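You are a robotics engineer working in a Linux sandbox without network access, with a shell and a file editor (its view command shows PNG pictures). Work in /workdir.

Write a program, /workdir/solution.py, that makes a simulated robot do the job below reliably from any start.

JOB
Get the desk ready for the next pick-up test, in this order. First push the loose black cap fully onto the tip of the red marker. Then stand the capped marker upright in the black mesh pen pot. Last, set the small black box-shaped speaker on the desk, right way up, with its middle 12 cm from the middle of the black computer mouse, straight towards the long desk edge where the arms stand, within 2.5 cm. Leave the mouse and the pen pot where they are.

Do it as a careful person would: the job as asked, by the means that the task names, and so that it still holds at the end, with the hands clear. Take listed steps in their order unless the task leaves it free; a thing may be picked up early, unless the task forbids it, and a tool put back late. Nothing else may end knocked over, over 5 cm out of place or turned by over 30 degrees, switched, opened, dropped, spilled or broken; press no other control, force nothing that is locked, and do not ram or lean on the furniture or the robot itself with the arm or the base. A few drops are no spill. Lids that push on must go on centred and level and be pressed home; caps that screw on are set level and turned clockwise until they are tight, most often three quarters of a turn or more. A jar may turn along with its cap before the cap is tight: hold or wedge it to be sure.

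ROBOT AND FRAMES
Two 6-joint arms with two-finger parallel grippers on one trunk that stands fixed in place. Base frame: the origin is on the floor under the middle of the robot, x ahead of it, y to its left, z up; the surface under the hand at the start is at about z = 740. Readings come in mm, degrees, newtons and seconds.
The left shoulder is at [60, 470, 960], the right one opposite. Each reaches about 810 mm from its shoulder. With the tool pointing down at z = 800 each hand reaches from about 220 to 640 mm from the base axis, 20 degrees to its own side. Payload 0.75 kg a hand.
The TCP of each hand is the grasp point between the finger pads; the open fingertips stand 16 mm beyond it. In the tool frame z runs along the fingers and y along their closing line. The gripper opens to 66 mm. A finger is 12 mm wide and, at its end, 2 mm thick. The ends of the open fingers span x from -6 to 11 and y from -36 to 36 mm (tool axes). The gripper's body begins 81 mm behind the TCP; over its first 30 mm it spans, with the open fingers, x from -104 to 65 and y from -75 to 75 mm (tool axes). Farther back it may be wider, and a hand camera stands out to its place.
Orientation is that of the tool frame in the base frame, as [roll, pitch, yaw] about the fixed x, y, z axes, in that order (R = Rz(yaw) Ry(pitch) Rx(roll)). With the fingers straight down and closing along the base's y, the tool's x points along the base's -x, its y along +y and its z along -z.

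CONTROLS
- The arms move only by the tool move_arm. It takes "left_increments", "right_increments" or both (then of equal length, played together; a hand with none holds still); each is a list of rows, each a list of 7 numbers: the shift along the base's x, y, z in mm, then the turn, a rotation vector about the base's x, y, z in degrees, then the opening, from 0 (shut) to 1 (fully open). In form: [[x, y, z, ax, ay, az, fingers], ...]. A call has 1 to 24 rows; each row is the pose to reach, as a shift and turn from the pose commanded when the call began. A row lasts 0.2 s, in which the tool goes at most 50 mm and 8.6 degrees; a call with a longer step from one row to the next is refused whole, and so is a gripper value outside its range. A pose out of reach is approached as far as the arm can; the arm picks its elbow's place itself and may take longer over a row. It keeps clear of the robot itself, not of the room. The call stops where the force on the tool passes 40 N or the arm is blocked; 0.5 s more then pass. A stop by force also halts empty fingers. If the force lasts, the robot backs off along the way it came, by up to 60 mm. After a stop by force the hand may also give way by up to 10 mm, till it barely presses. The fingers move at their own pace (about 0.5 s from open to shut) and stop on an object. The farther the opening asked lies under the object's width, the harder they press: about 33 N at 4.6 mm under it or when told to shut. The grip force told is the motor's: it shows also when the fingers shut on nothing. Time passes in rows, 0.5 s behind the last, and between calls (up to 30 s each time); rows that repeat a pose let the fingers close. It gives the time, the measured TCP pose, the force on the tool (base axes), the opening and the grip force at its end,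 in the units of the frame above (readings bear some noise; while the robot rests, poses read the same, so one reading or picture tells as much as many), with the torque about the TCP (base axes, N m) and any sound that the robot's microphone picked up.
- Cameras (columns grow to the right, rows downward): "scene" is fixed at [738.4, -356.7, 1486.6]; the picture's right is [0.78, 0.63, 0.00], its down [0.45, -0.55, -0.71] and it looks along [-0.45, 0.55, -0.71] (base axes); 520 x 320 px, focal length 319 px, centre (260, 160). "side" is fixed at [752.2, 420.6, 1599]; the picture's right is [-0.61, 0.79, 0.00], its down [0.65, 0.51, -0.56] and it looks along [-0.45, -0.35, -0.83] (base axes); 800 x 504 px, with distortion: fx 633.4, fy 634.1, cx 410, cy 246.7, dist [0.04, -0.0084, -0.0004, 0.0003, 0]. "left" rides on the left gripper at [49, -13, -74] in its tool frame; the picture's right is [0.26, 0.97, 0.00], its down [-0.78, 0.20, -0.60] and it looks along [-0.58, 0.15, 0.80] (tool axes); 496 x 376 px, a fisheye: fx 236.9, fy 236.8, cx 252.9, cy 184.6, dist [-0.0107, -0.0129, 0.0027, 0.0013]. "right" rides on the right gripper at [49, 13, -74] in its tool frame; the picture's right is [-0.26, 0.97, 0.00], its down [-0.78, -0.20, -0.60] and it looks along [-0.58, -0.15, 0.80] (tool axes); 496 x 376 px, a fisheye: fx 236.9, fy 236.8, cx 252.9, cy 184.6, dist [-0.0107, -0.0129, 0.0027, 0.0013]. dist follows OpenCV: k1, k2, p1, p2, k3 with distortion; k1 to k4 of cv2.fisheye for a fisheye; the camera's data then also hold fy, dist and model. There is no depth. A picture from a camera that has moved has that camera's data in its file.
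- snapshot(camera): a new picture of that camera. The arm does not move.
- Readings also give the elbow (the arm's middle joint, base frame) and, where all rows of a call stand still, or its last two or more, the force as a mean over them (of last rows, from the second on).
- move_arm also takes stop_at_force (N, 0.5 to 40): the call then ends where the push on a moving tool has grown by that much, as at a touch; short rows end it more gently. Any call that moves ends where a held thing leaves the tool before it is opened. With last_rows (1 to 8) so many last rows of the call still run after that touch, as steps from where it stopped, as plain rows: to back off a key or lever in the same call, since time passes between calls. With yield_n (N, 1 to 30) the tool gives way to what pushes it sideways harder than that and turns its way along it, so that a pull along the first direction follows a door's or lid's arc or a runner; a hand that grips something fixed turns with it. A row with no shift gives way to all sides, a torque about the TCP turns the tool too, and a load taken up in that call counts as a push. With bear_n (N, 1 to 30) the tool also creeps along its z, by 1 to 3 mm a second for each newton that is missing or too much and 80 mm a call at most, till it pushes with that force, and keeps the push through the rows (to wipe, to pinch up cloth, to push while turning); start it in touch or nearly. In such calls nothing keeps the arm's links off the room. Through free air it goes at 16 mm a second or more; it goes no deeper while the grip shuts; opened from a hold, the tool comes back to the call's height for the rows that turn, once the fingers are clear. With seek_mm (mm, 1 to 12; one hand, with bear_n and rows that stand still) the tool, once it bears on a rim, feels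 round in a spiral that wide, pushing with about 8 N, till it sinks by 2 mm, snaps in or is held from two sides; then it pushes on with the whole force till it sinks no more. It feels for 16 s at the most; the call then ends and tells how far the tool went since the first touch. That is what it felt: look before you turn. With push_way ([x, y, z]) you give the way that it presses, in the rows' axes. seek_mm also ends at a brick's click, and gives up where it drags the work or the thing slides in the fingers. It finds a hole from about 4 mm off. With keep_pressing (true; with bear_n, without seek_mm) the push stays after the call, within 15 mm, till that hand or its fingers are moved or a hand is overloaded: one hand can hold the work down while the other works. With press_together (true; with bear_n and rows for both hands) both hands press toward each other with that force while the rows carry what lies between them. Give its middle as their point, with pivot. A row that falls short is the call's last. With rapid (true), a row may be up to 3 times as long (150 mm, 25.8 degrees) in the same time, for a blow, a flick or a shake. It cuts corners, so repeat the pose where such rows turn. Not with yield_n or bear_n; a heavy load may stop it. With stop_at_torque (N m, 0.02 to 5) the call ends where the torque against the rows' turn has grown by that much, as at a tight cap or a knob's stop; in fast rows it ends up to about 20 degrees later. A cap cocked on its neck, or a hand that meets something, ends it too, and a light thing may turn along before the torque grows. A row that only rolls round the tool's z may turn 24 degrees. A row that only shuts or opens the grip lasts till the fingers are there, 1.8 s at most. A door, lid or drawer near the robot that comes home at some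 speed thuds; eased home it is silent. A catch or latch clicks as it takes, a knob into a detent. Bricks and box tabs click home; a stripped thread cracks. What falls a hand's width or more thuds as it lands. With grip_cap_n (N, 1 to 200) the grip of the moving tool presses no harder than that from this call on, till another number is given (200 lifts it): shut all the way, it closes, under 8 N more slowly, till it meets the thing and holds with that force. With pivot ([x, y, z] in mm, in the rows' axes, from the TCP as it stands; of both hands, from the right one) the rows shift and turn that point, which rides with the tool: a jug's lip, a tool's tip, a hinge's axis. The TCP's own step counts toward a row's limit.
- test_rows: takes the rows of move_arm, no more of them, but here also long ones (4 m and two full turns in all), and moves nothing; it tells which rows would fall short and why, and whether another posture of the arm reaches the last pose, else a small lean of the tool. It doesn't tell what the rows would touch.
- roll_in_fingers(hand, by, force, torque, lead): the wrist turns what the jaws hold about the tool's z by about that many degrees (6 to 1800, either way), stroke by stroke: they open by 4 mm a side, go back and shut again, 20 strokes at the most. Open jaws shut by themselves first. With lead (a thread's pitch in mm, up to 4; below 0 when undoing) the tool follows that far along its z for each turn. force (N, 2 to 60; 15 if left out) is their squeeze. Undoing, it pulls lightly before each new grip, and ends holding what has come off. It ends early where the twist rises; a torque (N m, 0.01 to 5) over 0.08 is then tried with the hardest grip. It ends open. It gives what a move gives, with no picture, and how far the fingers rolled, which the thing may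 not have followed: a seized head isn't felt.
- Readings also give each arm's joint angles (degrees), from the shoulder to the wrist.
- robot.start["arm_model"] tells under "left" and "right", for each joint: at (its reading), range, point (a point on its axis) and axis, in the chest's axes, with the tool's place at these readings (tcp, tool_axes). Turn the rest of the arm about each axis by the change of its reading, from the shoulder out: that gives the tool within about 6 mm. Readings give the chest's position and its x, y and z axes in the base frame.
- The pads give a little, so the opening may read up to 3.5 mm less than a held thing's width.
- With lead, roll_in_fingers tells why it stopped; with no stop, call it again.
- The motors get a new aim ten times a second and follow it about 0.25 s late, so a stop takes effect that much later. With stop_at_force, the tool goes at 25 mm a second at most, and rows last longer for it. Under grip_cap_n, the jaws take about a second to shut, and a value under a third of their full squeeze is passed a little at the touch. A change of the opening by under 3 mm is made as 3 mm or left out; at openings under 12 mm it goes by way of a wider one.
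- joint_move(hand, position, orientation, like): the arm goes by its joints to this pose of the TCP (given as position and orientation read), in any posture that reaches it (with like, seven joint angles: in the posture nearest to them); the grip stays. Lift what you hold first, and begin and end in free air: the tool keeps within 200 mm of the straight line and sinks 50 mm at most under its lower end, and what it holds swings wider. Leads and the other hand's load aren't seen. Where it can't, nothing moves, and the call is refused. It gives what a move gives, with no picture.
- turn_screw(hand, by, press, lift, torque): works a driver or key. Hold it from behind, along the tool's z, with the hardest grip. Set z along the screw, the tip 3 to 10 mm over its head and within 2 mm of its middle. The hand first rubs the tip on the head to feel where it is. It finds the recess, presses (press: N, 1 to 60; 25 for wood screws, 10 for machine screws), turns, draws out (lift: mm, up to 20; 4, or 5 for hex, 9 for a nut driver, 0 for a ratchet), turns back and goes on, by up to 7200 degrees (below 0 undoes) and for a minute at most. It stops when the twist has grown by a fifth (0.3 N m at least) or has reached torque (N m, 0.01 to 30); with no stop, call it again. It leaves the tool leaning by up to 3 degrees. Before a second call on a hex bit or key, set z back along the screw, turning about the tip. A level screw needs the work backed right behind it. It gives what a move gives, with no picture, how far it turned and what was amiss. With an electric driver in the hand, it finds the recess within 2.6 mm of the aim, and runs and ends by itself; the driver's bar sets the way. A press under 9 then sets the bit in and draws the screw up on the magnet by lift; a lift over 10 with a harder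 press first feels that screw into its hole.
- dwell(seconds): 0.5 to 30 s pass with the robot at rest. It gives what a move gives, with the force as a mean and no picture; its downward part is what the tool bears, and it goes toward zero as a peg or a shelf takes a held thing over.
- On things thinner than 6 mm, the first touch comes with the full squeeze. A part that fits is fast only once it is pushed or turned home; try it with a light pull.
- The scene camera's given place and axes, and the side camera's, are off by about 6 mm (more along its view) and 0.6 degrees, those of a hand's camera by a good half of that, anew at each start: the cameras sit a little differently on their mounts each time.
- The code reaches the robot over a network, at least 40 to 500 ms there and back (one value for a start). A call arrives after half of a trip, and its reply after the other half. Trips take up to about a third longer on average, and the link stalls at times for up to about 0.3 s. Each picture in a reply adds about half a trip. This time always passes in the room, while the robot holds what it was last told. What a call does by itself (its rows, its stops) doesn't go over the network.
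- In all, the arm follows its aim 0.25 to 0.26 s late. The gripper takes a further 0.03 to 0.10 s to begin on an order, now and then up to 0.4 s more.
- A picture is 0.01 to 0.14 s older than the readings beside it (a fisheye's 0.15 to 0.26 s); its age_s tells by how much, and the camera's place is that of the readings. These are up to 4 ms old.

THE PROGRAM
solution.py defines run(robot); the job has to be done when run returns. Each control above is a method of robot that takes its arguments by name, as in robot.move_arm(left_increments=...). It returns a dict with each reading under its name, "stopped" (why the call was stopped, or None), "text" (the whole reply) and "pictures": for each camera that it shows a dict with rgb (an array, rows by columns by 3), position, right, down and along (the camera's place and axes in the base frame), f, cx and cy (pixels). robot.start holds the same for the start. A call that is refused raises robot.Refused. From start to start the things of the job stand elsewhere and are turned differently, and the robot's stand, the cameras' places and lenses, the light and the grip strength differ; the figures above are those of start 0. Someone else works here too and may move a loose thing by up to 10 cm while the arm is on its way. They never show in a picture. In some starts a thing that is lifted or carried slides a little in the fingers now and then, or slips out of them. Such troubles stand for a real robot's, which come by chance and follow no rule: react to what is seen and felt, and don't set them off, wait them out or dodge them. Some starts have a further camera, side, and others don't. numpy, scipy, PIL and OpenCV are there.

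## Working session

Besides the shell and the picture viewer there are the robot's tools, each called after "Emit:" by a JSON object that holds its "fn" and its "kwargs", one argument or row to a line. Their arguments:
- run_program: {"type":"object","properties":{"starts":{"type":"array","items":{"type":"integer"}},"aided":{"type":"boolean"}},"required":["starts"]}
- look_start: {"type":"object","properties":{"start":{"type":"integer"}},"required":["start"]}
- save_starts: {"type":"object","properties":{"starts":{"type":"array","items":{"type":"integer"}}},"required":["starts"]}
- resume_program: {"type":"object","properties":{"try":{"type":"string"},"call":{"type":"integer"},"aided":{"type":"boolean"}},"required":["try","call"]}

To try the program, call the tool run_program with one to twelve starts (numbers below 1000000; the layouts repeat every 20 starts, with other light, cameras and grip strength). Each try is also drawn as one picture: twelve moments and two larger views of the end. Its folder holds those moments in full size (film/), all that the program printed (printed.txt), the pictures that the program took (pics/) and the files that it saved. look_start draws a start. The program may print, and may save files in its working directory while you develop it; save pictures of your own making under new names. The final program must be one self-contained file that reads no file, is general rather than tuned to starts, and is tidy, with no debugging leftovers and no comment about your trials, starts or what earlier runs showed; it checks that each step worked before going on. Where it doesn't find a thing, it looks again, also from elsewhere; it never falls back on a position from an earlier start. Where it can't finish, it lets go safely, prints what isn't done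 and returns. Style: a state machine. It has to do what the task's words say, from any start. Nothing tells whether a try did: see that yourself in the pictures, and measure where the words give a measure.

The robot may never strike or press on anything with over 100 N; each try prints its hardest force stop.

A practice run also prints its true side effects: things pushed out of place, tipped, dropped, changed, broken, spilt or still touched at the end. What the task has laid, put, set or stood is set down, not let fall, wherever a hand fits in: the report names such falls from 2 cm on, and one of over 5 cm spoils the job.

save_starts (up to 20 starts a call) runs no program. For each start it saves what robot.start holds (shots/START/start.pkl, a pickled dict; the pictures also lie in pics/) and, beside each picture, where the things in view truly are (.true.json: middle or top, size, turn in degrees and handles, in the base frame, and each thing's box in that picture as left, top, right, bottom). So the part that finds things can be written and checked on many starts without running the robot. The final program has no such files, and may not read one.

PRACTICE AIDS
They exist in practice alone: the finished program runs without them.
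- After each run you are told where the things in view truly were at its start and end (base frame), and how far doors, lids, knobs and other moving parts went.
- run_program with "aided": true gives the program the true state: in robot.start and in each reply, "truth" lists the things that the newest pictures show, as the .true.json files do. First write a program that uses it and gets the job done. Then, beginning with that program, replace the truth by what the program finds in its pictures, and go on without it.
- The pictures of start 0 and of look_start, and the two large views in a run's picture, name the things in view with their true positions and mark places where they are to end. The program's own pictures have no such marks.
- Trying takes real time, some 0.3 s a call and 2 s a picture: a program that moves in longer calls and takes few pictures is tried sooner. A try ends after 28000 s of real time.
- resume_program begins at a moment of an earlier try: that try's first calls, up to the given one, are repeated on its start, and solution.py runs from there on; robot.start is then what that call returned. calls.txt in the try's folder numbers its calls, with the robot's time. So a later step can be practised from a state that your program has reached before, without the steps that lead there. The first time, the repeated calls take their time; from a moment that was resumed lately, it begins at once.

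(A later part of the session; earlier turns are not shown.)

```bash
cd /workdir; cat src/f_plan.py src/g_join.py
```

```text
# ---------------------------------------------------------------- planning

DOWN = frame(X, -Y)     # the tool's axes with the fingers straight down


@dataclass(frozen=True)
class Grips:
    """The ways to take a thing off the desk."""
    height: float       # of the point between the pads
    clear: float        # height of the fingertips
    opening: float      # of the fingers on their way down
    places: tuple       # of that point, along the thing's heading
    headings: tuple     # of the tool's x, from the thing's heading
    pitches: tuple      # the most welcome one first
    rolls: tuple = (0,)
    twists: tuple = (0,)


ROLLS = (0, -6, 6, -12, 12)
SQUARE = (0, 90, 180, 270)
ALL_ROUND = tuple(range(0, 360, 10))
GRIPS = {MARKER: Grips(6, 0.5, 30, (8,), (0,), (28, 21), ROLLS),
         CAP: Grips(37, 27, 40, (0,), ALL_ROUND, (-35, -28, -42)),
         FALLEN_CAP: Grips(6.5, 0.5, 30, (-12,), (0,), (34, 26), ROLLS),
         CAPPED: Grips(6, 0.5, 30, (55,), (180,), (34, 26), ROLLS),
         SPEAKER: Grips(10, 1.5, 66, (0,), SQUARE, (-10, 5, -24, 20, -35, -43), (0, -7, 7), (0, -15, 15)),
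         OVERTURNED: Grips(10, 1.5, 66, (0,), SQUARE, (-48,), (0, -7, 7), (0, -15, 15)),
         ON_SIDE: Grips(17.5, 9.5, 66, (0,), (90,), (42,)),
         ON_END: Grips(23, 15, 66, (0,), (90,), (42,))}


def grip_sets(shape):
    """The grips on a shape, in sets that each hold it in the same way."""
    sets = [GRIPS[shape]]
    if sets[0].headings == SQUARE:
        sets = [replace(sets[0], headings=(0, 180), opening=54), replace(sets[0], headings=(90, 270))]
    return [replace(grips, pitches=(pitch,)) for grips in sets for pitch in grips.pitches]


def any_grips(shape):
    """All ways to take a thing that is only to be put elsewhere."""
    if shape is CAP:
        return GRIPS[CAP]
    if shape.name == 'speaker':
        headings = (90, 270) if shape in (ON_SIDE, ON_END) else SQUARE
        return replace(GRIPS[SPEAKER], height=GRIPS[shape].height, clear=GRIPS[shape].clear, headings=headings)
    places = {MARKER: (0, 22, -22, -46), CAPPED: (0, 26, -26, 52, -52), FALLEN_CAP: (0, 14, -14)}[shape]
    return replace(GRIPS[shape], places=places, headings=(0, 180), pitches=(0, 15, -15, 30, -30, -42))


@dataclass
class Pose:
    """A pose of the tool, what it costs, and how the thing sits in the fingers there."""
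    cost: float = np.inf
    position: np.ndarray = None
    axes: np.ndarray = None
    held: Held = None

    def back(self, distance):
        return self.position - distance * self.axes[:, 2]


def cheapest(arm, positions, axes, costs, ways, things, opening):
    """The index and the cost of the best of many poses, each with the shifts from which it is approached."""
    joints = arm.solve(positions + ways, axes)
    costs = costs + arm.strain(joints).max(0)
    best = 0, np.inf
    for few in np.array_split(np.argsort(costs), len(costs) // 40 + 1):
        if costs[few[0]] >= best[1]:
            break
        gaps = gap_to_room(arm.spheres(joints[:, few], opening, False), things).min(0)
        totals = costs[few] + crowding(gaps) + (np.maximum(14 - gaps, 0) / 2) ** 2
        best = min(best, (few[np.argmin(totals)], totals.min()), key=lambda pair: pair[1])
    return best


def unlike(axes, like):
    """What it costs to turn away from axes that were chosen before, if any."""
    return 0 if like is None else (norm(turn_vector(axes @ like.T)) / 12) ** 2


def grasp_poses(thing, grips):
    """Positions, axes and costs of all grips on a thing, and how each holds it."""
    place, heading, pitch, roll, twist = grid(grips.places, grips.headings, grips.pitches, grips.rolls, grips.twists).T
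    level = about(Z, heading) @ DOWN @ about(Y, pitch)
    ahead, along = -level[:, 2, 0], -level[:, 2, 2]
    depth = FINGERTIP + (5 * abs(ahead) + grips.clear - grips.height) / along
    pads, points = PAD + depth[:, None] * Z, place[:, None] * X + grips.height * Z
    axes = about(Z, thing.heading + heading + twist) @ about(X, roll) @ DOWN @ about(Y, pitch)
    raised = np.radians(abs(roll))[:, None] * (thing.shape.size[1] / 2 + 3) * Z
    positions = thing.base + points @ about(Z, thing.heading).T + raised - apply(axes, pads)
    costs = (roll / 8) ** 2 + (twist / 13) ** 2 + (place / 60) ** 2 + abs(pitch - GRIPS[thing.shape].pitches[0]) / 25
    if thing.shape is SPEAKER:
        costs += heading % 180 / 90
    rest = about(Z, heading * (thing.shape.period == 0)) @ thing.shape.axes     # a round thing faces the hand
    return positions, axes, costs, inverse(level) @ rest, pads + apply(inverse(level), thing.shape.origin - points)


def plan_grasp(arm, thing, grips, others, like=None):
    """The best grip on a thing."""
    positions, axes, costs, held_axes, held_origins = grasp_poses(thing, grips)
    ways = -np.array([0, 40, 100])[:, None, None] * axes[..., 2]
    best, cost = cheapest(arm, positions, axes, costs + unlike(axes, like), ways, others, grips.opening)
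    return Pose(cost, positions[best], axes[best], Held(thing.shape, held_axes[best], held_origins[best]))


def plan_set_down(arm, held, spots, headings, others, costs=0):
    """The best way to set a held thing down, of the given spots and headings."""
    positions, axes = held.tool_pose(*held.shape.pose(np.insert(spots, 2, DESK, axis=-1), headings))
    ways = np.stack([0 * positions, 0 * positions + 30 * Z, -60 * axes[..., 2]])
    best, cost = cheapest(arm, positions, axes, costs, ways, others, GRIPS[held.shape].opening)
    return Pose(cost, positions[best], axes[best], held)


def plan_levelling(arm, axes, origin, others):
    """The pose that puts a held thing into a pose on the desk, as nearly level as the hand can hold it."""
    held, parts = arm.held, np.linspace(1, 0, 5)
    tools = turn(parts[:, None] * turn_vector(held.tool_pose(axes, origin)[1] @ arm.axes.T)) @ arm.axes
    positions = origin - tools @ held.origin
    best, cost = cheapest(arm, positions, tools, 40 * (1 - parts), np.zeros((1, 1, 3)), others, arm.opening)
    return Pose(cost, positions[best], tools[best], held)


def plan_delivery(arm, held, spot, others):
    return plan_set_down(arm, held, np.tile(spot, (len(ALL_ROUND), 1)), np.array(ALL_ROUND), others)


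def bare_spots(shape, aside, others, eyes):
    """Places and headings for a thing, at these distances to the left, and what their lack of room costs."""
    options = grid(np.arange(290, 520, 30), aside, np.arange(0, 360, 20))
    bases, headings = np.insert(options[:, :2], 2, DESK, axis=1), options[:, 2]
    ends = bases + np.array([-0.5, 0, 0.5])[:, None, None] * shape.size[0] * about(Z, headings)[..., 0]
    room = np.min([eyes.room_at(ends) - 15] + [thing.distance(ends) - 0.7 * thing.shape.size[2] for thing in others],
                  axis=(0, 1))
    return bases, headings, 2 * crowding(0.4 * room)


def plan_waiting(arm, others, eyes):
    """Where a hand may keep its load just over the desk, out of the other hand's way."""
    bases, headings, costs = bare_spots(arm.held.shape, arm.side * np.arange(230, 360, 30), others, eyes)
    return plan_set_down(arm, arm.held, bases[:, :2], headings, others, costs + bases[:, 0] / 100)


def plan_relay(arm, held, takers, others, eyes):
    """The best way to set a held thing on bare desk, where one of the takers has a good grip on it."""
    shape = held.shape
    bases, headings, costs = bare_spots(shape, np.arange(-210, 211, 30), others, eyes)
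    grips = replace(GRIPS[shape], rolls=(0,), twists=(0,), pitches=GRIPS[shape].pitches[:2])
    positions, axes, grip_costs, _, _ = grasp_poses(Thing(shape, np.zeros(3), 0), grips)
    rests = about(Z, headings)[:, None]
    taking = np.min([taker.strain(taker.solve(bases[:, None] + apply(rests, positions), rests @ axes)) + grip_costs
                     for taker in takers], axis=(0, 2))
    costs += norm(bases - arm.position) / 300
    setting = arm.strain(arm.solve(*held.tool_pose(*shape.pose(bases, headings))))
    few = np.argsort(costs + setting + 2 * taking)[:80]
    taking = [min(plan_grasp(taker, Thing(shape, bases[k], headings[k]), grips, others).cost for taker in takers)
              for k in few]
    return plan_set_down(arm, held, bases[few, :2], headings[few], others, costs[few] + 2 * np.array(taking))


def plan_standing(arm, held, pot, others, like=None):
    """The best way to stand the capped marker in the pot, leaning a little towards the wall near its foot."""
    heading, lean = grid(ALL_ROUND, [-7, 7]).T
    axes = about(Z, heading) @ about(Y, lean) @ frame(Z, Y)
    feet = pot.base + 13 * unit(axes[..., 0] * [1, 1, 0]) + 4 * Z
    positions, tools = held.tool_pose(axes, feet + MARKER_LENGTH * axes[..., 0])
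    ways = np.array([0, 60, 115])[:, None, None] * Z
    towards_hand = dot(axes[..., :2, 0], tools[..., :2, 2]) < 0
    best, cost = cheapest(arm, positions, tools, 0.5 * towards_hand + unlike(tools, like), ways, others, 40)
    return Pose(cost, positions[best], tools[best], held)


def with_cap_on(cap):
    """How the capped marker sits in the fingers that hold its cap."""
    return Held(CAPPED, cap.axes * [-1, -1, 1], cap.origin - CAP_DEPTH * cap.axes[:, 0])


def tipped_up(held):
    """How a speaker that is not upright sits in the same fingers, after a quarter turn towards upright."""
    x, y, z = held.axes.T
    if held.shape is OVERTURNED:
        shape, side = (ON_END, x) if abs(x[2]) > abs(y[2]) else (ON_SIDE, y)
        axes = frame(np.cross(side, z) * np.sign(side[2]), z)
    else:
        along = x if held.shape is ON_SIDE else z
        shape, axes = SPEAKER, frame(along, np.cross(along, y))
    return Held(shape, axes, held.origin + (held.shape.size[2] * z - shape.size[2] * axes[:, 2]) / 2)


def plan_meeting(holder, capper, things, eyes, random):
    """Poses for both hands in which the cap's mouth faces the marker's tip, and both cameras see them well."""
    middle = np.array([370, 0, DESK + 190, 0, 20, 180, 0])
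    widths = np.array([70, 90, 50, 90, 25, 110, 12])
    options, costs = np.empty((0, 8)), np.empty(0)
    for count, narrowing in ((9000, 0), (1500, 0.2), (800, 0.08)):
        if narrowing:
            trials = options[np.argsort(costs)[random.integers(0, 10, count)]]
            trials[:, :7] += narrowing * widths * random.normal(size=(count, 7))
        else:
            trials = np.c_[middle + widths * random.normal(size=(count, 7)), random.choice([-1, 1], count)]
        poses = meeting_poses(holder, capper, trials)
        joints = [arm.solve(*pose) for arm, pose in zip((holder, capper, capper), poses)]
        cost = (sum(map(Arm.strain, joints)) + (trials[:, 6] / 14) ** 2 + abs(trials[:, 2] - DESK) / 100
                + (np.minimum(trials[:, 4], 0) / 8) ** 2
                + sum(np.maximum(Arm.STRETCHED + 8 - q[:, 2], 0) / 2 for q in joints))
        few = np.argsort(cost)[:120]
        spheres = [arm.spheres(q[few]) for arm, q in zip((holder, capper), joints)]
        cost = cost[few] + crowding(gap_between(*[(c[:, r > 7.5], r[r > 7.5]) for c, r in spheres]))
        for (centres, radii), (position, axes) in zip(spheres, poses):
            cost += crowding(np.minimum(gap_to_room((centres, radii), things), centres[..., 2].min(-1) - DESK) / 2)
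            eye = position[few] + apply(axes[few], HAND_CAMERA)
            ray = unit(trials[few, :3] - eye)
            behind = eye + ray * ((DESK - eye[:, 2]) / np.minimum(ray[:, 2], -0.01))[:, None]
            cost += 7 * np.clip(1 - eyes.room_at(behind) / 80, 0, 1) ** 2
        options, costs = np.vstack([options, trials[few]]), np.append(costs, cost)
    return [Pose(costs.min(), *pose) for pose in meeting_poses(holder, capper, options[np.argmin(costs)])][::2]


def meeting_poses(holder, capper, values):
    """Tool poses of the marker's hand and of the cap's hand, home and apart.

    The values are the tip's place; the marker's bearing, slope and roll; and the roll between the hands,
    as its excess over a quarter turn and its sense.
    """
    bearing, slope, roll, excess, sense = np.moveaxis(values[..., 3:], -1, 0)
    marker = about(Z, bearing) @ about(Y, -slope) @ about(X, roll)
    cap = marker @ about(X, sense * (90 + excess)) * [-1, -1, 1]
    return [holder.held.tool_pose(marker, values[..., :3])] + [
        capper.held.tool_pose(cap, values[..., :3] + gap * marker[..., 0]) for gap in (-CAP_DEPTH, FIRST_GAP)]


# ---------------------------------------------------------------- capping

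class Join:
    """Guides the cap onto the marker, with each hand's camera watching both parts.

    It keeps 19 values with their covariance: how the marker and the cap sit in their fingers (5 each),
    how far the cap's hand is from where it is read (3), and how each hand is skewed (3 each).
    """
    DOUBT = np.r_[Held.DOUBT, Held.DOUBT, [7] * 3, [2.5] * 6]
    DRIFT = np.r_[[0.5, 0.05, 0.3, 0.4, 0.1] * 2, [0.7] * 3, [0.3] * 6]

    def __init__(self, body, eyes, holder, capper):
        self.body, self.eyes, self.hands = body, eyes, (holder, capper)
        self.values, self.spread = np.zeros(19), np.diag(self.DOUBT ** 2)

    def hand(self, k, values):
        """True axes and position of the marker's hand (0) or the cap's (1)."""
        arm = self.hands[k]
        return turn(values[..., 13 + 3 * k:16 + 3 * k]) @ arm.axes, arm.position + k * values[..., 10:13]

    def in_fingers(self, k, values):
        return self.hands[k].held.moved(values[..., 5 * k:5 * k + 5])

    def part(self, k, values):
        """True axes and origin of the marker (0) or the cap (1)."""
        (axes, position), (held_axes, origin) = self.hand(k, values), self.in_fingers(k, values)
        return axes @ held_axes, position + apply(axes, origin)

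    def seen_from(self, k, values, axes, origin):
        """Where a true pose appears to be from one of the hands."""
        hand_axes, position = self.hand(k, values)
        return self.hands[k].carried(inverse(hand_axes) @ axes, apply(inverse(hand_axes), origin - position))

    def offset(self):
        """Where the mouth is from the tip, in the marker's axes."""
        axes, tip = self.part(0, self.values)
        return (self.part(1, self.values)[1] - tip) @ axes

    def tilt(self):
        """The turn that would set the cap along the marker."""
        return np.degrees(np.cross(self.part(0, self.values)[0][:, 0], self.part(1, self.values)[0][:, 0]))

    def sights(self):
        """The marker and the cap from their own hands, then from the other's."""
        gap = self.offset()[0]

        def bare_marker(eye):
            shadow = 7 * max(eye[0] - gap, 0) / norm(eye[1:])
            return only(marker_outline(eye), lambda p: p[:, 0] < gap - shadow - 1.5)

        def bare_cap(eye):
            """Without the part of the mouth's rim that the marker's neck covers."""
            depth = 4 - gap if eye[0] > 0 else -1
            neck = np.interp(depth, [-1, 0, 20], [0, 2.5, 6])
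            return only(cap_outline(eye), lambda p: (p[:, 0] < -0.5) | (abs(p @ unit(np.cross(X, eye))) >= neck))

        views = []
        for k, arm in enumerate(self.hands):
            other = self.hands[1 - k]
            centres, radii = other.spheres(loaded=False)
            axes, position = self.hand(1 - k, self.values)
            centres = position + (centres - other.position) @ other.axes @ axes.T
            views.append(self.eyes.view(arm.name, masked=[arm], loaded=False))
            views[k].hide(self.seen_from(k, self.values, axes, centres)[1], radii + 2)
        return [Sight(views[k], (bare_marker, bare_cap)[part],
                      lambda v, k=k, part=part: self.seen_from(k, v, *self.part(part, v)))
                for k, part in ((0, 0), (1, 1), (1, 0), (0, 1))]

    def look(self):
        """Update the values from a picture of each hand's camera; gives how well each sight fits."""
        self.body.rest()
        sights, reaches = self.sights(), (2.5, 2, 1.5, 1, 0.8)
        tracked = fit(sights, self.values, self.spread + np.diag(self.DRIFT ** 2), None, reaches)
        prior = fresh = self.values, np.diag(self.DOUBT ** 2)
        for count in (2, 3, 4):
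            first = search(sights[:count], fresh[0], fresh[1] + 0.05 * prior[1], 500)
            fresh = fit(sights[:count], *prior, first, reaches)
        scores = np.array([[sight.score(values, 1.2) for sight in sights] for values, _ in (tracked, fresh)])
        anew = scores[1].sum() > scores[0].sum() + 0.12
        self.values, self.spread = fresh if anew else tracked
        return scores[int(anew)]

    def aim(self, gap, shift=np.zeros(3)):
        """The pose, as read, in which the cap's hand holds the mouth on the marker's line at a gap."""
        capper, twist = self.hands[1], turn(self.tilt())
        axes, tip = self.part(0, self.values)
        hand_axes, position = self.hand(1, self.values)
        goal = tip + axes @ (gap * X + shift) - twist @ (self.part(1, self.values)[1] - position)
        return capper.position + goal - position, capper.axes @ hand_axes.T @ twist @ hand_axes

    def close_in(self, gap, miss, tilt):
        """Move the mouth to a gap, and correct it till the pictures show it that well in line."""
        for attempt in range(5):
            self.body.reach(self.hands[1], *self.aim(gap), within=max(0.5 * miss, 1.2), step=8,
                            lever=self.in_fingers(1, self.values)[1])
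            scores = self.look()
            if min(scores[:3]) < 0.22 or (gap < 0 and scores[3] < 0.1):
                raise Trouble('the hand cameras do not show both the cap and the marker')
            error = self.offset() - gap * X
            if abs(error[0]) < 3.5 and norm(error[1:]) < miss + 0.4 * attempt and norm(self.tilt()) < tilt + attempt:
                return
        raise Trouble('the cap does not come into line with the marker')

    def squeeze(self, joints, force):
        """Tell both arms as far past these postures as makes them push the parts together with a force."""
        axes, tip = self.part(0, self.values)
        self.body.command({arm: np.linspace(arm.command, q + arm.sag + arm.lean_for(way * force * axes[:, 0], tip), 5)
                           [[1, 2, 3, 4, 4]] for arm, q, way in zip(self.hands, joints, (1, -1))})

    def stroke(self, gaps, shift=np.zeros(3)):
        """Move the cap along the marker's line, with shoulder and elbow at rest, which would stick and jerk."""
        capper, mouth = self.hands[1], self.in_fingers(1, self.values)[1]
        capper.slack[1:3] *= 0.3
        self.body.follow(capper, [capper.solve_lightly(*self.aim(gap, shift), mouth) for gap in gaps], free=False)

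    def slide_on(self, random):
        """Bring the cap over the tip, and dab lightly here and there till it passes the step on the marker's neck."""
        for stage in ((22, 6, 6), (11, 3, 4), (2, 1.8, 3)):
            self.close_in(*stage)
        for _ in range(5):
            self.close_in(-8, 1.8, 2.5)
            shift = np.zeros(3)
            for attempt in range(6):
                trial = np.append(0, random.normal(0, 0.4 if attempt else 0, 2))
                self.stroke((-7, -7, -7, -9, -11, -13, -15, -17, -19), shift + trial)
                if self.offset()[0] < -16.5:
                    self.stroke((-21, -24, -27), shift)
                    if self.offset()[0] < -21:
                        return
                if norm(self.tilt()) > 5 or norm(self.offset()[1:]) > 4:
                    break
                shift[1:] -= 0.3 * (self.offset() - trial)[1:]
            self.stroke((-12, -7, -7))
        raise Trouble('the cap catches on the marker')

    def press(self):
        """Push the cap home, harder and harder till it snaps on."""
        holder, capper = self.hands
        joints = holder.joints, capper.solve(*self.aim(-CAP_DEPTH))
        self.body.heard = ''
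        for force in (5, 12, 18, 23, 27, 31, 35):
            self.squeeze(joints, force)
            if 'snap' in self.body.heard or self.offset()[0] < -3 - CAP_DEPTH or norm(self.offset()[1:]) > 6:
                break
        joints = holder.joints, capper.joints
        self.squeeze(joints, 8)
        self.squeeze(joints, 0)
        self.spread = self.spread + np.diag((3 * self.DRIFT) ** 2)
        self.look()
        short = self.offset() + CAP_DEPTH * X
        if short[0] > (4 if 'snap' in self.body.heard else 0.5) or norm(short[1:]) > 4:
            raise Trouble('the cap has not gone home')

    def draw_apart(self):
        """Draw the cap straight off the tip."""
        if all(arm.held for arm in self.hands):
            self.body.glide(self.hands[1], self.hands[1].position + max(FIRST_GAP - self.offset()[0], 0)
                            * self.part(0, self.values)[0][:, 0], self.hands[1].axes, step=10)
```

```bash
cd /workdir; cat src/h_job.py; cat v/trace.py; cat dev/x11.py
```

```text
# ---------------------------------------------------------------- the job

SPEAKER_OFFSET = np.array([-120.0, 0])      # from the mouse, towards the desk's edge at the robot
LOOKOUTS = [(480, 110), (600, 40), (400, 20), (560, 220)]
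MOST_TROUBLES, MOST_PICKS = 14, 24


@dataclass
class Route:
    """How a thing gets into a hand: `arm` takes it, and sets it down for the `takers` if there are any."""
    cost: float
    name: str
    arm: Arm
    grips: Grips
    takers: list = None


class Job:
    """The state machine: each state is a method that gives the next one, or None at the end."""

    def __init__(self, robot):
        self.robot = robot
        self.body = Body(robot)
        self.arms = self.body.arms
        self.eyes = Eyes(self.body)
        self.random = np.random.default_rng(0)
        self.things, self.picks = {}, []
        self.misses = []        # the arms and grips with which a pick has failed
        self.looked = 0         # the number of moves made when the desk was last seen
        self.join = None        # while the cap is being put on
        self.relay = None       # an arm that is to set its load down, and the arms that are to take it
        self.deliveries = 0     # how often the speaker has been set down before the mouse
        self.capped = self.stood = self.placed = False

    def run(self):
        state, troubles = self.begin, 0
        while state:
            try:
                state = state()
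            except (Trouble, self.robot.Refused) as trouble:
                print(f'{state.__name__}: {trouble}')
                troubles += 1
                state = self.recover if troubles < MOST_TROUBLES and len(self.picks) < MOST_PICKS else self.give_up
        steps = {'capping the marker': self.capped, 'standing the marker in the pot': self.stood,
                 'setting the speaker down before the mouse': self.placed}
        undone = [step for step, done in steps.items() if not done]
        print('Not done: ' + '; '.join(undone) if undone else 'The desk is ready.')

    # ---- states

    def begin(self):
        pictures = self.robot.start['pictures']
        for arm in self.arms:
            self.eyes.calibrate(arm, pictures[arm.name])
        self.things = self.eyes.survey(self.on_desk(), pictures)
        return self.survey if self.needed() - set(self.things) else self.choose

    def survey(self):
        """Look at the whole desk, from other places too if need be, and judge what is done."""
        found = {}
        for lookout in LOOKOUTS:
            for arm in sorted(self.arms, key=lambda a: not a.held):
                self.withdraw(arm, lookout if lookout[1] > 100 or arm.side > 0 else (lookout[0], 250))
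            found = {**found, **self.eyes.survey(self.on_desk())}
            self.things.update(found)
            self.looked = self.body.moves
            if self.capped and not self.holder('marker') and 'pot' in found:
                lying = 'marker' in found and found['marker'].score > 0.7
                self.stood = self.eyes.red_in(found['pot']) and (self.stood or not lying)
            if self.stood:
                self.things.pop('marker', None)
            missing = self.needed() - set(found)
            if not missing:
                self.placed = self.stood and self.speaker_in_place()
                return self.choose
        raise Trouble('not in sight: ' + ', '.join(sorted(missing)))

    def choose(self):
        if self.relay:
            return self.pass_on
        if not self.capped:
            return self.cap_marker if self.holder('marker') and self.holder('cap') else self.fetch_parts
        if not self.stood:
            return self.stand_marker if self.holder('marker') else self.fetch_marker
        if not self.placed:
            if self.holder('speaker'):
                return self.place_speaker
            return self.fetch_speaker if self.things['speaker'].shape is SPEAKER else self.turn_speaker
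        return None

    def fetch_parts(self):
        """Take the next step towards having the marker in one hand and the cap in the other."""
        plans = []
        for holder, capper in (self.arms, self.arms[::-1]):
            if self.holder('marker') in (None, holder) and self.holder('cap') in (None, capper):
                plans.append([self.route(name, [arm], sequel) for name, arm, sequel in (
                    ('marker', holder, lambda arm, held: 0),
                    ('cap', capper, lambda arm, held: self.standing(arm, with_cap_on(held)).cost)) if not arm.held])
        routes = min(plans, key=lambda plan: sum(route.cost for route in plan))
        return self.take(min(routes, key=lambda route: not route.takers))

    def fetch_marker(self):
        return self.take(self.route('marker', self.arms, lambda arm, held: self.standing(arm, held).cost))

    def fetch_speaker(self):
        return self.take(self.route('speaker', self.arms, lambda arm, held: self.delivery(arm, held).cost))

    def turn_speaker(self):
        """Give a speaker that has fallen over a quarter turn towards upright."""
        route = self.route('speaker', self.arms, lambda arm, held: self.relaying(arm, tipped_up(held), self.arms).cost)
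        self.take(route)
        if not route.takers:
            route.arm.held = tipped_up(route.arm.held)
            self.relay = route.arm, self.arms
        return self.choose

    def pass_on(self):
        """Set a thing on bare desk, where it can be taken with a better grip."""
        arm, takers = self.relay
        self.put_aside(arm, takers)
        self.relay = None
        return self.survey

    def cap_marker(self):
        body, holder, capper = self.body, self.holder('marker'), self.holder('cap')
        for arm in self.arms:
            self.eyes.check_hold(arm)
            if not arm.held.fit_for_capping():
                self.relay = arm, [arm]
                return self.choose
        holding, capping = plan_meeting(holder, capper, self.others(), self.eyes, self.random)
        if not np.isfinite(holding.cost):
            raise Trouble('the hands cannot meet')
        self.travel(capper, capping.position - 50 * capping.axes @ capper.held.axes[:, 0], capping.axes)
        self.travel(holder, holding.position, holding.axes)
        self.glance()
        body.settle(holder, holding.position, holding.axes, within=4)
        body.reach(capper, capping.position, capping.axes, within=4)
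        self.join = Join(body, self.eyes, holder, capper)
        self.join.slide_on(self.random)
        self.join.press()
        capper.held = with_cap_on(Held(CAP, *self.join.in_fingers(1, self.join.values)))
        self.capped, self.join = True, None
        body.open(holder, 40)
        body.glide(holder, holder.position - 55 * holder.axes[:, 2], holder.axes)
        self.eyes.check_hold(capper)
        return self.choose

    def stand_marker(self):
        body, arm = self.body, self.holder('marker')
        self.withdraw(body.other(arm))
        pose = self.standing(arm, arm.held)
        if not np.isfinite(pose.cost):
            self.relay = arm, [body.other(arm)]
            return self.choose
        outward = unit(pose.axes[:, 2] * [1, 1, 0])
        self.travel(arm, pose.position + 125 * Z - 120 * outward + 40 * np.cross(Z, outward), pose.axes)
        self.eyes.check_hold(arm)
        for within, height in ((9, 50), (6, 14)):
            pot = self.look_closely(arm, 'pot', within)
            pose = self.feasible(self.standing(arm, arm.held, pose.axes), 'pot')
            foot = pose.position + pose.axes @ (arm.held.origin - MARKER_LENGTH * arm.held.axes[:, 0])
            centred = pose.position + np.append(pot.xy - foot[:2], 0)
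            if height > 20:
                body.reach(arm, centred + 118 * Z, arm.as_read(pose.axes), within=3)
            body.reach(arm, (centred if height > 20 else pose.position) + height * Z, arm.as_read(pose.axes), within=3)
        self.let_go(arm, pose, 40)
        self.stood = True
        return self.survey

    def place_speaker(self):
        arm = self.holder('speaker')
        pose = self.delivery(arm, arm.held)
        if not np.isfinite(pose.cost):
            self.relay = arm, [self.body.other(arm)]
            return self.choose
        self.deliveries += 1
        self.set_down(arm, pose)
        return self.survey

    def recover(self):
        """Get the hands into free air."""
        for arm in self.arms:
            self.rise(arm)
        return self.survey

    def give_up(self):
        """Set down what the hands hold, as low as can be, and take them away."""
        for arm in self.arms:
            for step in (self.rise, self.put_aside, self.withdraw):
                try:
                    step(arm)
                except (Trouble, self.robot.Refused) as trouble:
                    print(f'give_up: {trouble}')

    # ---- what is where

    def holder(self, name):
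        return next((arm for arm in self.arms if arm.held and arm.held.shape.name == name), None)

    def on_desk(self):
        """The shapes that may be on the desk now."""
        parts = [CAPPED] if self.capped else [MARKER, CAP] + [FALLEN_CAP] * ('cap' in self.picks)
        speaker = [SPEAKER] + [ON_SIDE, ON_END] * ('speaker' in self.picks)
        return [shape for shape in [MOUSE, POT] + speaker + parts if not self.holder(shape.name)]

    def needed(self):
        return {shape.name for shape in self.on_desk()} - ({'marker'} if self.stood else set())

    def speaker_in_place(self):
        speaker, goal = self.things.get('speaker'), self.things['mouse'].xy + SPEAKER_OFFSET
        return bool(speaker) and speaker.shape is SPEAKER and norm(speaker.xy - goal) < min(10 + 2 * self.deliveries, 20)

    def others(self, *names):
        """The things on the desk, but for the named ones."""
        return [replace(thing, shape=FULL_POT) if name == 'pot' and self.stood else thing
                for name, thing in self.things.items() if name not in names]

    def glance(self):
        """Make sure that nobody has moved a thing while the hands were on their way."""
        if self.looked < self.body.moves:
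            self.looked = self.body.moves
            found = self.eyes.survey([thing.shape for thing in self.things.values()])
            moved = {name: thing for name, thing in found.items()
                     if thing.score > 0.42 and 28 < norm(thing.xy - self.things[name].xy) < 140}
            self.things.update(moved)
            if moved:
                raise Trouble('moved meanwhile: ' + ', '.join(moved))

    def look_closely(self, arm, name, within):
        """See where a thing is from a hand; the others are taken to be as far from where they were seen."""
        self.glance()
        thing = self.eyes.close_look(arm, self.things[name], within)
        if thing is None:
            raise Trouble(f'the {name} is not where it was')
        shift = np.append(np.clip(thing.xy - self.things[name].xy, -15, 15), 0)
        self.things = {key: replace(other, base=other.base + shift) for key, other in self.things.items()}
        self.things[name] = thing
        return thing

    # ---- plans

    @staticmethod
    def feasible(pose, goal):
        if not np.isfinite(pose.cost):
            raise Trouble(f'the hand cannot get at the {goal}')
        return pose

    def standing(self, arm, held, like=None):
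        return plan_standing(arm, held, self.things['pot'], self.others('pot', 'marker', 'cap'), like)

    def delivery(self, arm, held):
        return plan_delivery(arm, held, self.things['mouse'].xy + SPEAKER_OFFSET, self.others('speaker'))

    def relaying(self, arm, held, takers):
        return plan_relay(arm, held, takers, self.others(held.shape.name), self.eyes)

    def route(self, name, arms, sequel):
        """The cheapest way to get a thing into one of some hands, counting the cost of what follows."""
        thing, others = self.things[name], self.others(name)
        routes, sequels = [], {}
        for arm in arms:
            for grips in grip_sets(thing.shape):
                pose = plan_grasp(arm, thing, grips, others)
                following = sequel(arm, pose.held)
                sequels[arm] = min(following, sequels.get(arm, np.inf))
                routes.append(Route(pose.cost + following, name, arm, grips))
        least = min(sequels.values())
        for arm in self.arms:
            cost = plan_grasp(arm, thing, any_grips(thing.shape), others).cost + 6 * bool(arm.held)
            routes.append(Route(cost + least + 7 + 4 * self.picks.count(name), name, arm, any_grips(thing.shape),
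                                [taker for taker in arms if sequels[taker] < least + 2]))
        return min(routes, key=lambda route: route.cost + 4 * self.misses.count((route.arm, route.grips)))

    # ---- moves

    def travel(self, arm, position, axes):
        self.glance()
        self.body.travel(arm, position, axes, self.others())

    def take(self, route):
        arm = self.feasible(route, route.name).arm
        if len(self.picks) >= MOST_PICKS:
            raise Trouble('too many attempts')
        self.put_aside(arm)
        self.withdraw(self.body.other(arm))
        self.misses.append((arm, route.grips))
        self.pick(arm, route.name, route.grips)
        self.misses.pop()
        self.relay = route.takers and (arm, route.takers)
        return self.choose

    def pick(self, arm, name, grips):
        """Close in on a thing, looking at it twice on the way, and lift it."""
        body = self.body
        pose = self.feasible(plan_grasp(arm, self.things[name], grips, self.others(name)), name)
        arm.grip = grips.opening / FULL_OPENING
        self.travel(arm, pose.back(100), arm.as_read(pose.axes))
        for within, distance in zip((9, 6), (55, 22) if name == 'speaker' else (38, 12)):
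            thing = self.look_closely(arm, name, within)
            pose = self.feasible(plan_grasp(arm, thing, grips, self.others(name), pose.axes), name)
            body.reach(arm, pose.back(distance), arm.as_read(pose.axes), within=1 + distance / 12)
        axes = arm.as_read(pose.axes)
        if grips.clear > 5:
            body.reach(arm, pose.position, axes, step=8)
        else:
            body.reach(arm, pose.position + (11 if name == 'speaker' else 6) * Z, axes, step=8)
            if name != 'speaker':
                body.open(arm, 19)
            height = body.touch_down(arm, pose.position - grips.clear * Z, axes)
            body.glide(arm, np.append(pose.position[:2], height + grips.clear + 1), axes)
        body.shut(arm)
        self.picks.append(name)
        width = thing.shape.size[int(abs(pose.held.axes[1, 1]) > 0.5)]
        if not width - 5 < arm.opening < width + 2.5:
            body.open(arm, grips.opening)
            raise Trouble(f'the fingers have not closed properly on the {name}')
        arm.held = pose.held
        del self.things[name]
        body.glide(arm, arm.position + 25 * Z, arm.axes, step=12)

    def put_aside(self, arm, takers=None):
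        """Set what a hand holds on bare desk."""
        if arm.held:
            self.withdraw(self.body.other(arm))
            pose = self.feasible(self.relaying(arm, arm.held, takers or [arm]), 'bare desk')
            self.set_down(arm, pose)

    def set_down(self, arm, pose):
        """Carry a thing to where it would lie in a pose of the tool, however it sits in the fingers by then."""
        shape = pose.held.shape
        axes, origin = pose.axes @ pose.held.axes, pose.position + pose.axes @ pose.held.origin
        self.travel(arm, pose.position + 30 * Z, arm.as_read(pose.axes))
        self.glance()
        self.eyes.check_hold(arm)
        pose = self.feasible(plan_levelling(arm, axes, origin, self.others()), 'desk')
        self.body.reach(arm, pose.position + 16 * Z, arm.as_read(pose.axes), within=2, step=12)
        self.let_go(arm, pose, GRIPS[shape].opening)
        rest = axes @ shape.axes.T
        self.things[shape.name] = Thing(shape, origin - rest @ shape.origin, np.degrees(np.arctan2(rest[1, 0], rest[0, 0])))

    def let_go(self, arm, pose, opening):
        """Lower a held thing till it is borne, open the fingers and draw the hand back."""
        body, axes = self.body, arm.as_read(pose.axes)
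        position = np.append(pose.position[:2], body.touch_down(arm, pose.position, axes))
        body.glide(arm, position, axes, free=False)
        if pose.held.shape.name == 'speaker':
            self.work_loose(arm, position, axes)
        body.open(arm, opening)
        body.glide(arm, arm.position - 55 * arm.axes[:, 2] + 5 * Z, arm.axes, step=15)

    def work_loose(self, arm, position, axes):
        """Part the fingers a little, and rock the speaker on the desk for as long as its frame hangs on one."""
        body, held = self.body, arm.held
        foot = position + axes @ held.origin
        rocked = [(foot + rock @ (position - foot) - 10 * Z, rock @ axes) for rock in about(axes[:, 1], [22, -22])]
        body.open(arm, arm.opening + 13)
        rocked = [pose for pose in rocked if np.isfinite(arm.strain(arm.solve(*pose)))
                  and gap_to_room(arm.spheres(arm.solve(*pose)), self.others()) > 0]
        for pose in [*rocked * 4, None]:
            body.reach(arm, position + 16 * Z, axes, within=3, step=8)
            if self.eyes.left_behind(arm, held, arm.position[2] - position[2]) or not pose:
                return
            for stage in ((position - 3 * Z, axes), pose, (position, axes)):
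                body.glide(arm, *stage, step=8, free=False)

    def rise(self, arm):
        """Lift a hand till it and its load are clear of the other's, of the desk and of the things on it."""
        join, self.join = self.join, None
        if join:
            join.draw_apart()
        centres, radii = arm.spheres()
        for lift in range(0, 150, 10):
            spheres = centres + lift * Z, radii
            if min(gap_to_room(spheres, self.others()), (spheres[0][:, 2] - radii).min() - DESK) > 20:
                break
        if lift:
            self.body.glide(arm, arm.position + lift * Z, arm.axes, step=15)

    def withdraw(self, arm, lookout=(480, 330)):
        """Take a hand out of the other's way: up to a lookout, or with its load low over bare desk."""
        pose = plan_waiting(arm, self.others(), self.eyes) if arm.held else Pose()
        position, axes = (pose.position + 25 * Z, pose.axes) if np.isfinite(pose.cost) else arm.lookout(*lookout)
        if norm(position - arm.position) > 30:
            arm.grip = 0 if arm.held else 1
            self.travel(arm, position, axes)


def run(robot):
    Job(robot).run()


# ================= dev harness
import pickle, time, traceback
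np.set_printoptions(precision=1, suppress=True, linewidth=200)
TN={'marker':'red marker','cap':'red marker cap','mouse':'computer mouse','speaker':'small speaker','pot':'pen pot'}
def pack(r):
    r=dict(r)
    if r.get('pictures'): r['pictures']={k:{**p,'rgb':None} for k,p in r['pictures'].items()}
    r.pop('text',0)
    return r
class Proxy:
    def __init__(s,r): s.r=r; s.start=r.start; s.Refused=r.Refused; s.log=[('start',{},pack(r.start))]; s.T={}; s.last=r.start; s.note(r.start)
    def note(s,r):
        for t in r.get('truth') or []: s.T[t['name']]=t
    def call(s,n,k):
        r=getattr(s.r,n)(**k); s.log.append((n,k,pack(r))); s.note(r)
        if n!='snapshot':
            s.last=r
            if r.get('heard'): say('   heard',r['heard'])
            if r.get('stopped'): say('   STOPPED',r['stopped'])
        return r
    def move_arm(s,**k): return s.call('move_arm',k)
    def snapshot(s,**k): return s.call('snapshot',k)
P=None
LINES=[]
def say(*a):
    line=f'[{len(P.log)-1} {P.last["t"]:.0f}s] '+' '.join(map(str,a)); LINES.append(line)
    if VERBOSE and not QUIET: _print(line)
_print=print; VERBOSE=False
def print(*a,**k):
    if P: LINES.append('!! '+' '.join(map(str,a)))
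    _print(*a,**k)
def vs(th):
    t=P.T.get(TN[th.shape.name]); s=f'{th.shape.name[:3]} {th.base[:2].round()} h{th.heading:.0f} s{th.score:.2f}'
    return s+(f' e{(th.xy-t["centre"][:2]).round()}' if t else '')
def hook(cls,name,after=None,before=None):
    f=getattr(cls,name)
    def g(self,*a,**k):
        if before: before(self,*a,**k)
        r=f(self,*a,**k)
        if after: after(self,r,*a,**k)
        return r
    g.__name__=name; setattr(cls,name,g)
def rel():
    m,c=P.T.get('red marker'),P.T.get('red marker cap')
    return f'true d {norm(np.array(m["centre"])-c["centre"])-88:.0f}' if m and c else ''
for n in 'survey turn_speaker pass_on cap_marker stand_marker place_speaker recover give_up'.split(): hook(Job,n,before=lambda s,n=n:say('==',n))
hook(Job,'take',before=lambda s,r:say('== take',r.name,r.arm.name,f'{r.cost:.1f}',r.grips.pitches,[t.name for t in r.takers or []]))
def vs2(th):
    t=P.T.get(TN[th.shape.name]); return f'{th.shape.name[:3]} {th.score:.2f} e{norm(th.xy-t["centre"][:2]):.0f}' if t else vs(th)
hook(Eyes,'survey',lambda s,r,*a:say('   seen',' | '.join((vs if len(P.log)<2 else vs2)(t) for t in r.values())))
hook(Eyes,'close_look',lambda s,r,*a:say('   close',vs(r)+f' z{r.base[2]-DESK:.0f} skew {r.skew}' if r else None))
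hook(Eyes,'in_fingers',lambda s,r,a,h,g:say('   in_fingers',[(round(float(x),2),v) for x,v in r]))
def sname(s): return [k for k,v in globals().items() if v is s and k.isupper()][0]
def _facing(s,r,t):
    T=P.T.get(TN[t.shape.name],{})
    if r.shape is not SPEAKER or T.get('tilt'): say('   facing',sname(r.shape),round(r.heading),'true',T.get('yaw'),T.get('tilt'))
hook(Eyes,'facing',_facing)
hook(Eyes,'red_in',lambda s,r,*a:say('   red_in',r))
hook(Body,'touch_down',lambda s,r,a,p,x:say(f'   touch {r-p[2]:.1f}',P.last[a.name+'_wrist_force']))
hook(Body,'shut',lambda s,r,a:say('   shut',a.name,a.opening,P.last[a.name+'_grip_force']))
hook(Join,'look',lambda s,r,*a,**k:say('   look',' '.join(f'{x:.2f}' for x in r),'off',s.offset(),f't{norm(s.tilt()):.1f}',rel(),'dp',s.values[10:13],'sk',s.values[13:]))
hook(Join,'squeeze',lambda s,r,j,f:say('   squeeze',f,np.array(s.offset()),[round(float(norm(np.array(P.last[a.name+'_wrist_force']))),0) for a in s.hands]))
hook(Join,'stroke',lambda s,r,g,*a:say('   stroke',g[-1],s.offset(),P.last[s.hands[1].name+'_wrist_force']))
import glob
class End(BaseException): pass
class Replay:
    replay=1
    class Refused(Exception): pass
    def __init__(s,name,upto=10**9):
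        d=glob.glob(f'/workdir/runs/{name}*')[0]; s.files={c:sorted(glob.glob(f'{d}/pics/*_{c}.png'),key=lambda f:int(f.split('/')[-1].split('_')[0])) for c in('left','right','scene','side')}
        s.log=pickle.load(open(d+'/log.pkl','rb')); s.start=s.unpack(s.log[0][2]); s.i=0; s.upto=upto; s.rgb={}
    def unpack(s,r):
        r=dict(r)
        if r.get('pictures'): r['pictures']={k:{**p,'rgb':cv2.imread(s.files[k].pop(0))[...,::-1].copy()} for k,p in r['pictures'].items()}
        return r
    def next(s,n):
        s.i+=1
        if s.i>=len(s.log) or s.i>s.upto: raise End
        if s.log[s.i][0]!=n: print('DIVERGED at',s.i); raise End
        r=s.unpack(s.log[s.i][2])
        for k,p in (r.get('pictures') or {}).items(): s.rgb[k]=p['rgb']
        return r
    def move_arm(s,**k): return s.next('move_arm')
    def snapshot(s,**k): return s.next('snapshot')
class Resumed:
    def __init__(s,robot,name,n): s.robot=robot; s.old=Replay(name); s.n=n; s.start=s.old.start; s.Refused=robot.Refused
    def call(s,n,k):
        global QUIET
        QUIET=s.old.i<s.n-1
        return s.old.next(n) if s.old.i<s.n else getattr(s.robot,n)(**k)
    def move_arm(s,**k): return s.call('move_arm',k)
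    def snapshot(s,**k): return s.call('snapshot',k)
RESUME=None; QUIET=False
def run(robot):
    global P,JOB
    if RESUME: robot=Resumed(robot,*RESUME)
    P=Proxy(robot)
    try:
        JOB=Job(P); JOB.run(); print(len(P.log),'calls, picks',JOB.picks,'pecks',sum('stroke -19' in l for l in LINES))
    except Exception: print(traceback.format_exc()[-420:] if "done" not in traceback.format_exc()[-9:] else "done")
    finally:
        if type(robot).__name__!='Replay': pickle.dump(P.log,open('log.pkl','wb')); open('trace.txt','w').write('\n'.join(LINES)+'\n')
# the speaker is first turned onto its back, then left to the program
FAKE=[2]
_f=Eyes.facing
def facing(s,t):
    r=_f(s,t)
    if FAKE[0] and r.shape.name=='speaker':
        r=replace(r,shape={SPEAKER:OVERTURNED,OVERTURNED:SPEAKER}.get(r.shape,r.shape),heading=r.heading+180)
        if r.shape is SPEAKER: FAKE[0]=0; _print('now truly overturned',P.T['small speaker']); return _f(s,t)
    return r
Eyes.facing=facing
Eyes.red_in=lambda s,p:True
_b=Job.begin
def begin(s):
    _b(s); s.capped=s.stood=True; s.extra=[s.things.pop(n) for n in('marker','cap')]; return s.choose
Job.begin=begin
_o=Job.others
Job.others=lambda s,*n:_o(s,*n)+s.extra
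```

```bash
cd /workdir; grep -v "close \|in_fingers\|seen " runs/032_start20/trace.txt | cut -c1-160; echo; grep -v "close \|in_fingers\|seen " runs/032_start24/trace.txt | cut -c1-160
```

```text
[0 0s] == turn_speaker
[0 0s] == take speaker left 5.7 (-48,) []
[23 45s]    touch 2.2 [-11.8, 5.1, 12.0]
[25 48s]    shut left 33.3 33.3
[26 49s] == pass_on
[44 73s]    touch -2.5 [2.4, -2.5, 4.8]
[50 80s] == survey
[54 80s]    facing ON_END -6 true -98.0 88
[60 91s]    facing ON_END -8 true -98.0 88
[65 98s]    facing ON_END 351 true -98.0 88
[65 98s] == turn_speaker
[65 98s] == take speaker left 2.9 (42,) []
[70 109s]    facing ON_END 351 true -98.0 88
[76 120s]    facing ON_END 354 true -98.0 88
[81 126s]    facing ON_END 354 true -98.0 88
[85 136s]    shut left 33.3 32.8
[86 137s] == pass_on
[91 142s]    STOPPED stopped in row 4 (left hand): the held thing left the tool; the commanded pose is now the measured one
!! pass_on: the speaker has slipped out of the left hand
[91 142s] == recover
[91 142s] == survey
[105 156s]    facing OVERTURNED 298 true 117.0 180
[105 156s]    facing OVERTURNED 298 true 117.0 180
[105 156s] == pass_on
[105 156s] == survey
[109 156s]    facing OVERTURNED 298 true 117.0 180
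[109 156s] == turn_speaker
[109 156s] == take speaker right 3.2 (-48,) []
[114 175s]    facing OVERTURNED 118 true 117.0 180
[119 184s]    facing OVERTURNED 118 true 117.0 180
[124 190s]    facing OVERTURNED 117 true 117.0 180
[130 203s]    touch 9.0 [-19.3, -18.8, 21.7]
[132 206s]    shut right 33.7 33.2
[133 208s] == pass_on
[152 230s]    touch -7.6 [-7.5, -16.2, 11.3]
[159 239s] == survey
[163 239s]    facing ON_END 220 true -49.0 88
[168 247s]    facing ON_END 40 true -49.0 88
[173 256s]    facing ON_END 220 true -49.0 88
[173 256s] == turn_speaker
[173 256s] == take speaker right 3.1 (42,) []
[178 267s]    facing ON_END 220 true -49.0 88
[183 276s]    facing ON_END 40 true -49.0 88
[188 283s]    facing ON_END 220 true -49.0 88
[192 293s]    shut right 33.7 33.5
[193 295s] == pass_on
[208 314s]    touch 11.6 [-15.7, -11.3, 16.6]
[215 322s] == survey
[219 322s]    facing OVERTURNED 299 true 119.0 180
[224 330s]    facing OVERTURNED 299 true 119.0 180
[229 340s]    facing OVERTURNED 299 true 119.0 180
[229 340s] == turn_speaker
[229 340s] == take speaker right 2.5 (-48,) []
[234 351s]    facing OVERTURNED 119 true 119.0 180
[239 361s]    facing OVERTURNED 119 true 119.0 180
[244 368s]    facing OVERTURNED 119 true 119.0 180
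[250 380s]    touch 7.9 [-19.3, -13.7, 21.0]
[252 384s]    shut right 34.0 32.5
[253 385s] == pass_on
[270 407s]    touch -2.2 [-8.2, -13.3, 8.0]
[277 415s] == survey
[281 415s]    facing ON_END 218 true -51.0 88
[286 423s]    facing ON_END 218 true -51.0 88
[292 435s]    facing ON_END 218 true -51.0 88
[292 435s] == turn_speaker
[292 435s] == take speaker right 5.8 (42,) []
[297 446s]    facing ON_END 218 true -51.0 88
[303 461s]    facing ON_END 38 true -51.0 88
[309 471s]    facing ON_END 38 true -51.0 88
[314 484s]    shut right 33.7 32.9
[315 487s] == pass_on
[328 503s]    touch 12.8 [-16.3, -13.5, 15.3]
[334 510s] == survey
[338 510s]    facing OVERTURNED 297 true 118.0 180
[343 518s]    facing OVERTURNED 297 true 118.0 180
[348 528s]    facing OVERTURNED 298 true 118.0 180
[348 528s] == turn_speaker
[348 528s] == take speaker right 2.5 (-48,) []
[353 540s]    facing OVERTURNED 118 true 118.0 180
[358 549s]    facing OVERTURNED 118 true 118.0 180
[363 556s]    facing OVERTURNED 117 true 118.0 180
[368 567s]    touch 8.3 [-16.4, -16.2, 18.5]
[370 570s]    shut right 33.7 33.4
[371 572s] == pass_on
[389 595s]    touch -0.2 [-17.5, -5.5, 10.5]
[395 604s] == survey
[399 604s]    facing ON_END 34 true 127.0 88
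[404 611s]    facing ON_END 34 true 127.0 88
[409 620s]    facing ON_END 36 true 127.0 88
[409 620s] == turn_speaker
[409 620s] == take speaker right 2.5 (42,) []
[414 632s]    facing ON_END 36 true 127.0 88
[419 641s]    facing ON_END 216 true 127.0 88
[424 647s]    facing ON_END 213 true 127.0 88
[427 657s]    shut right 33.7 32.5
[428 658s] == pass_on
[446 682s]    touch 3.9 [-14.2, -5.2, 8.9]
[452 690s] == survey
[456 690s]    facing OVERTURNED 297 true 117.0 180
[461 698s]    facing OVERTURNED 297 true 117.0 180
[466 708s]    facing OVERTURNED 297 true 117.0 180
[466 708s] == turn_speaker
[466 708s] == take speaker right 2.5 (-48,) []
[471 718s]    facing OVERTURNED 117 true 117.0 180
[476 728s]    facing OVERTURNED 117 true 117.0 180
[481 735s]    facing OVERTURNED 117 true 117.0 180
[487 748s]    touch 7.2 [-3.9, -4.6, 14.3]
[489 752s]    shut right 33.7 33.0
[490 753s] == pass_on
[507 775s]    touch -1.5 [-12.3, -16.3, 9.0]
[514 783s] == survey
[518 783s]    facing ON_END 40 true -50.0 88
[523 790s]    facing ON_END 40 true -50.0 88
[528 800s]    facing ON_END 40 true -50.0 88
[528 800s] == turn_speaker
[528 800s] == take speaker right 2.5 (42,) []
[533 811s]    facing ON_END 40 true -50.0 88
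[538 820s]    facing ON_END 39 true -50.0 88
[543 826s]    facing ON_END 38 true -50.0 88
[546 836s]    shut right 33.3 33.3
[547 838s] == pass_on
[562 858s]    touch 9.3 [6.6, 2.8, 9.4]
[569 866s] == survey
[583 884s] == take speaker right 0.1 (-10,) []
[604 923s]    touch 3.8 [-8.1, -9.6, 12.9]
[606 926s]    shut right 31.7 33.0
[607 928s] == place_speaker
[624 952s]    touch -0.6 [4.0, 5.2, 10.2]
[632 965s] == survey
!! The desk is ready.
!! 648 calls, picks ['speaker', 'speaker', 'speaker', 'speaker', 'speaker', 'speaker', 'speaker', 'speaker', 'speaker', 'speaker', 'speaker'] pecks 0

[0 0s] == turn_speaker
[0 0s] == take speaker left 6.3 (-48,) []
[22 37s]    touch 1.6 [1.5, 0.3, 11.6]
[24 40s]    shut left 33.2 30.1
[25 41s] == pass_on
[48 77s]    touch -9.4 [-2.2, 9.7, 9.6]
[55 89s] == survey
[59 89s]    facing ON_END 218 true -51.0 88
[70 110s]    facing ON_SIDE 34 true -51.0 88
[70 110s] == turn_speaker
[70 110s] == take speaker right 3.9 (42,) []
[75 120s]    facing ON_SIDE 34 true -51.0 88
!! turn_speaker: the speaker is not where it was
[86 137s] == recover
[86 137s] == survey
[107 172s]    facing ON_END 217 true -51.0 88
[107 172s] == turn_speaker
[107 172s] == take speaker right 2.5 (42,) []
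[117 192s]    facing ON_END 220 true -51.0 88
[122 197s]    facing ON_END 221 true -51.0 88
[125 206s]    shut right 33.6 30.4
[126 207s] == pass_on
[143 227s]    touch -0.6 [-0.6, -0.1, 10.1]
[150 237s] == survey
[154 237s]    facing OVERTURNED 301 true -59.0 180
[154 237s]    facing OVERTURNED 301 true -59.0 180
[159 245s]    facing OVERTURNED 300 true -59.0 180
[164 255s]    facing OVERTURNED 299 true -59.0 180
[164 255s] == turn_speaker
[164 255s] == take speaker right 2.5 (-48,) []
[169 266s]    facing OVERTURNED 119 true -59.0 180
[174 275s]    facing OVERTURNED 119 true -59.0 180
[180 282s]    facing OVERTURNED 120 true -59.0 180
[191 299s]    touch 2.2 [-20.5, -11.4, 11.9]
[193 302s]    shut right 33.6 29.9
[194 304s] == pass_on
[211 323s]    touch 2.3 [-9.2, -11.4, 13.6]
[218 331s] == survey
[222 331s]    facing ON_END 46 true 135.0 88
[227 338s]    facing ON_END 46 true 135.0 88
[232 347s]    facing ON_END 45 true 135.0 88
[232 347s] == turn_speaker
[232 347s] == take speaker right 2.5 (42,) []
[237 358s]    facing ON_END 45 true 135.0 88
[242 367s]    facing ON_END 225 true 135.0 88
[247 372s]    facing ON_END 230 true 135.0 88
[250 381s]    shut right 33.4 30.3
[251 383s] == pass_on
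[270 406s]    touch -0.7 [-3.8, -4.8, 7.4]
[276 414s] == survey
[290 432s] == take speaker right 24.9 (-10, 5, -24, 20, -35, -43) ['left']
[311 468s]    touch 0.6 [-14.9, -11.8, 8.4]
[313 471s]    shut right 31.7 29.7
[314 473s] == pass_on
[331 490s]    touch -0.7 [3.5, 2.6, 14.5]
[339 500s] == survey
[353 516s] == take speaker left 10.8 (-24,) []
[380 568s]    touch 0.8 [-7.0, 13.4, 6.7]
[382 572s]    shut left 46.7 29.2
[383 574s] == place_speaker
[402 604s]    touch 11.0 [21.3, -20.8, 7.0]
[408 613s] == survey
[412 613s]    facing SPEAKER 47 true 55.0 22
[418 627s]    facing SPEAKER 47 true 55.0 22
[423 634s]    facing SPEAKER 46 true 55.0 22
!! The desk is ready.
!! 424 calls, picks ['speaker', 'speaker', 'speaker', 'speaker', 'speaker', 'speaker'] pecks 0
```

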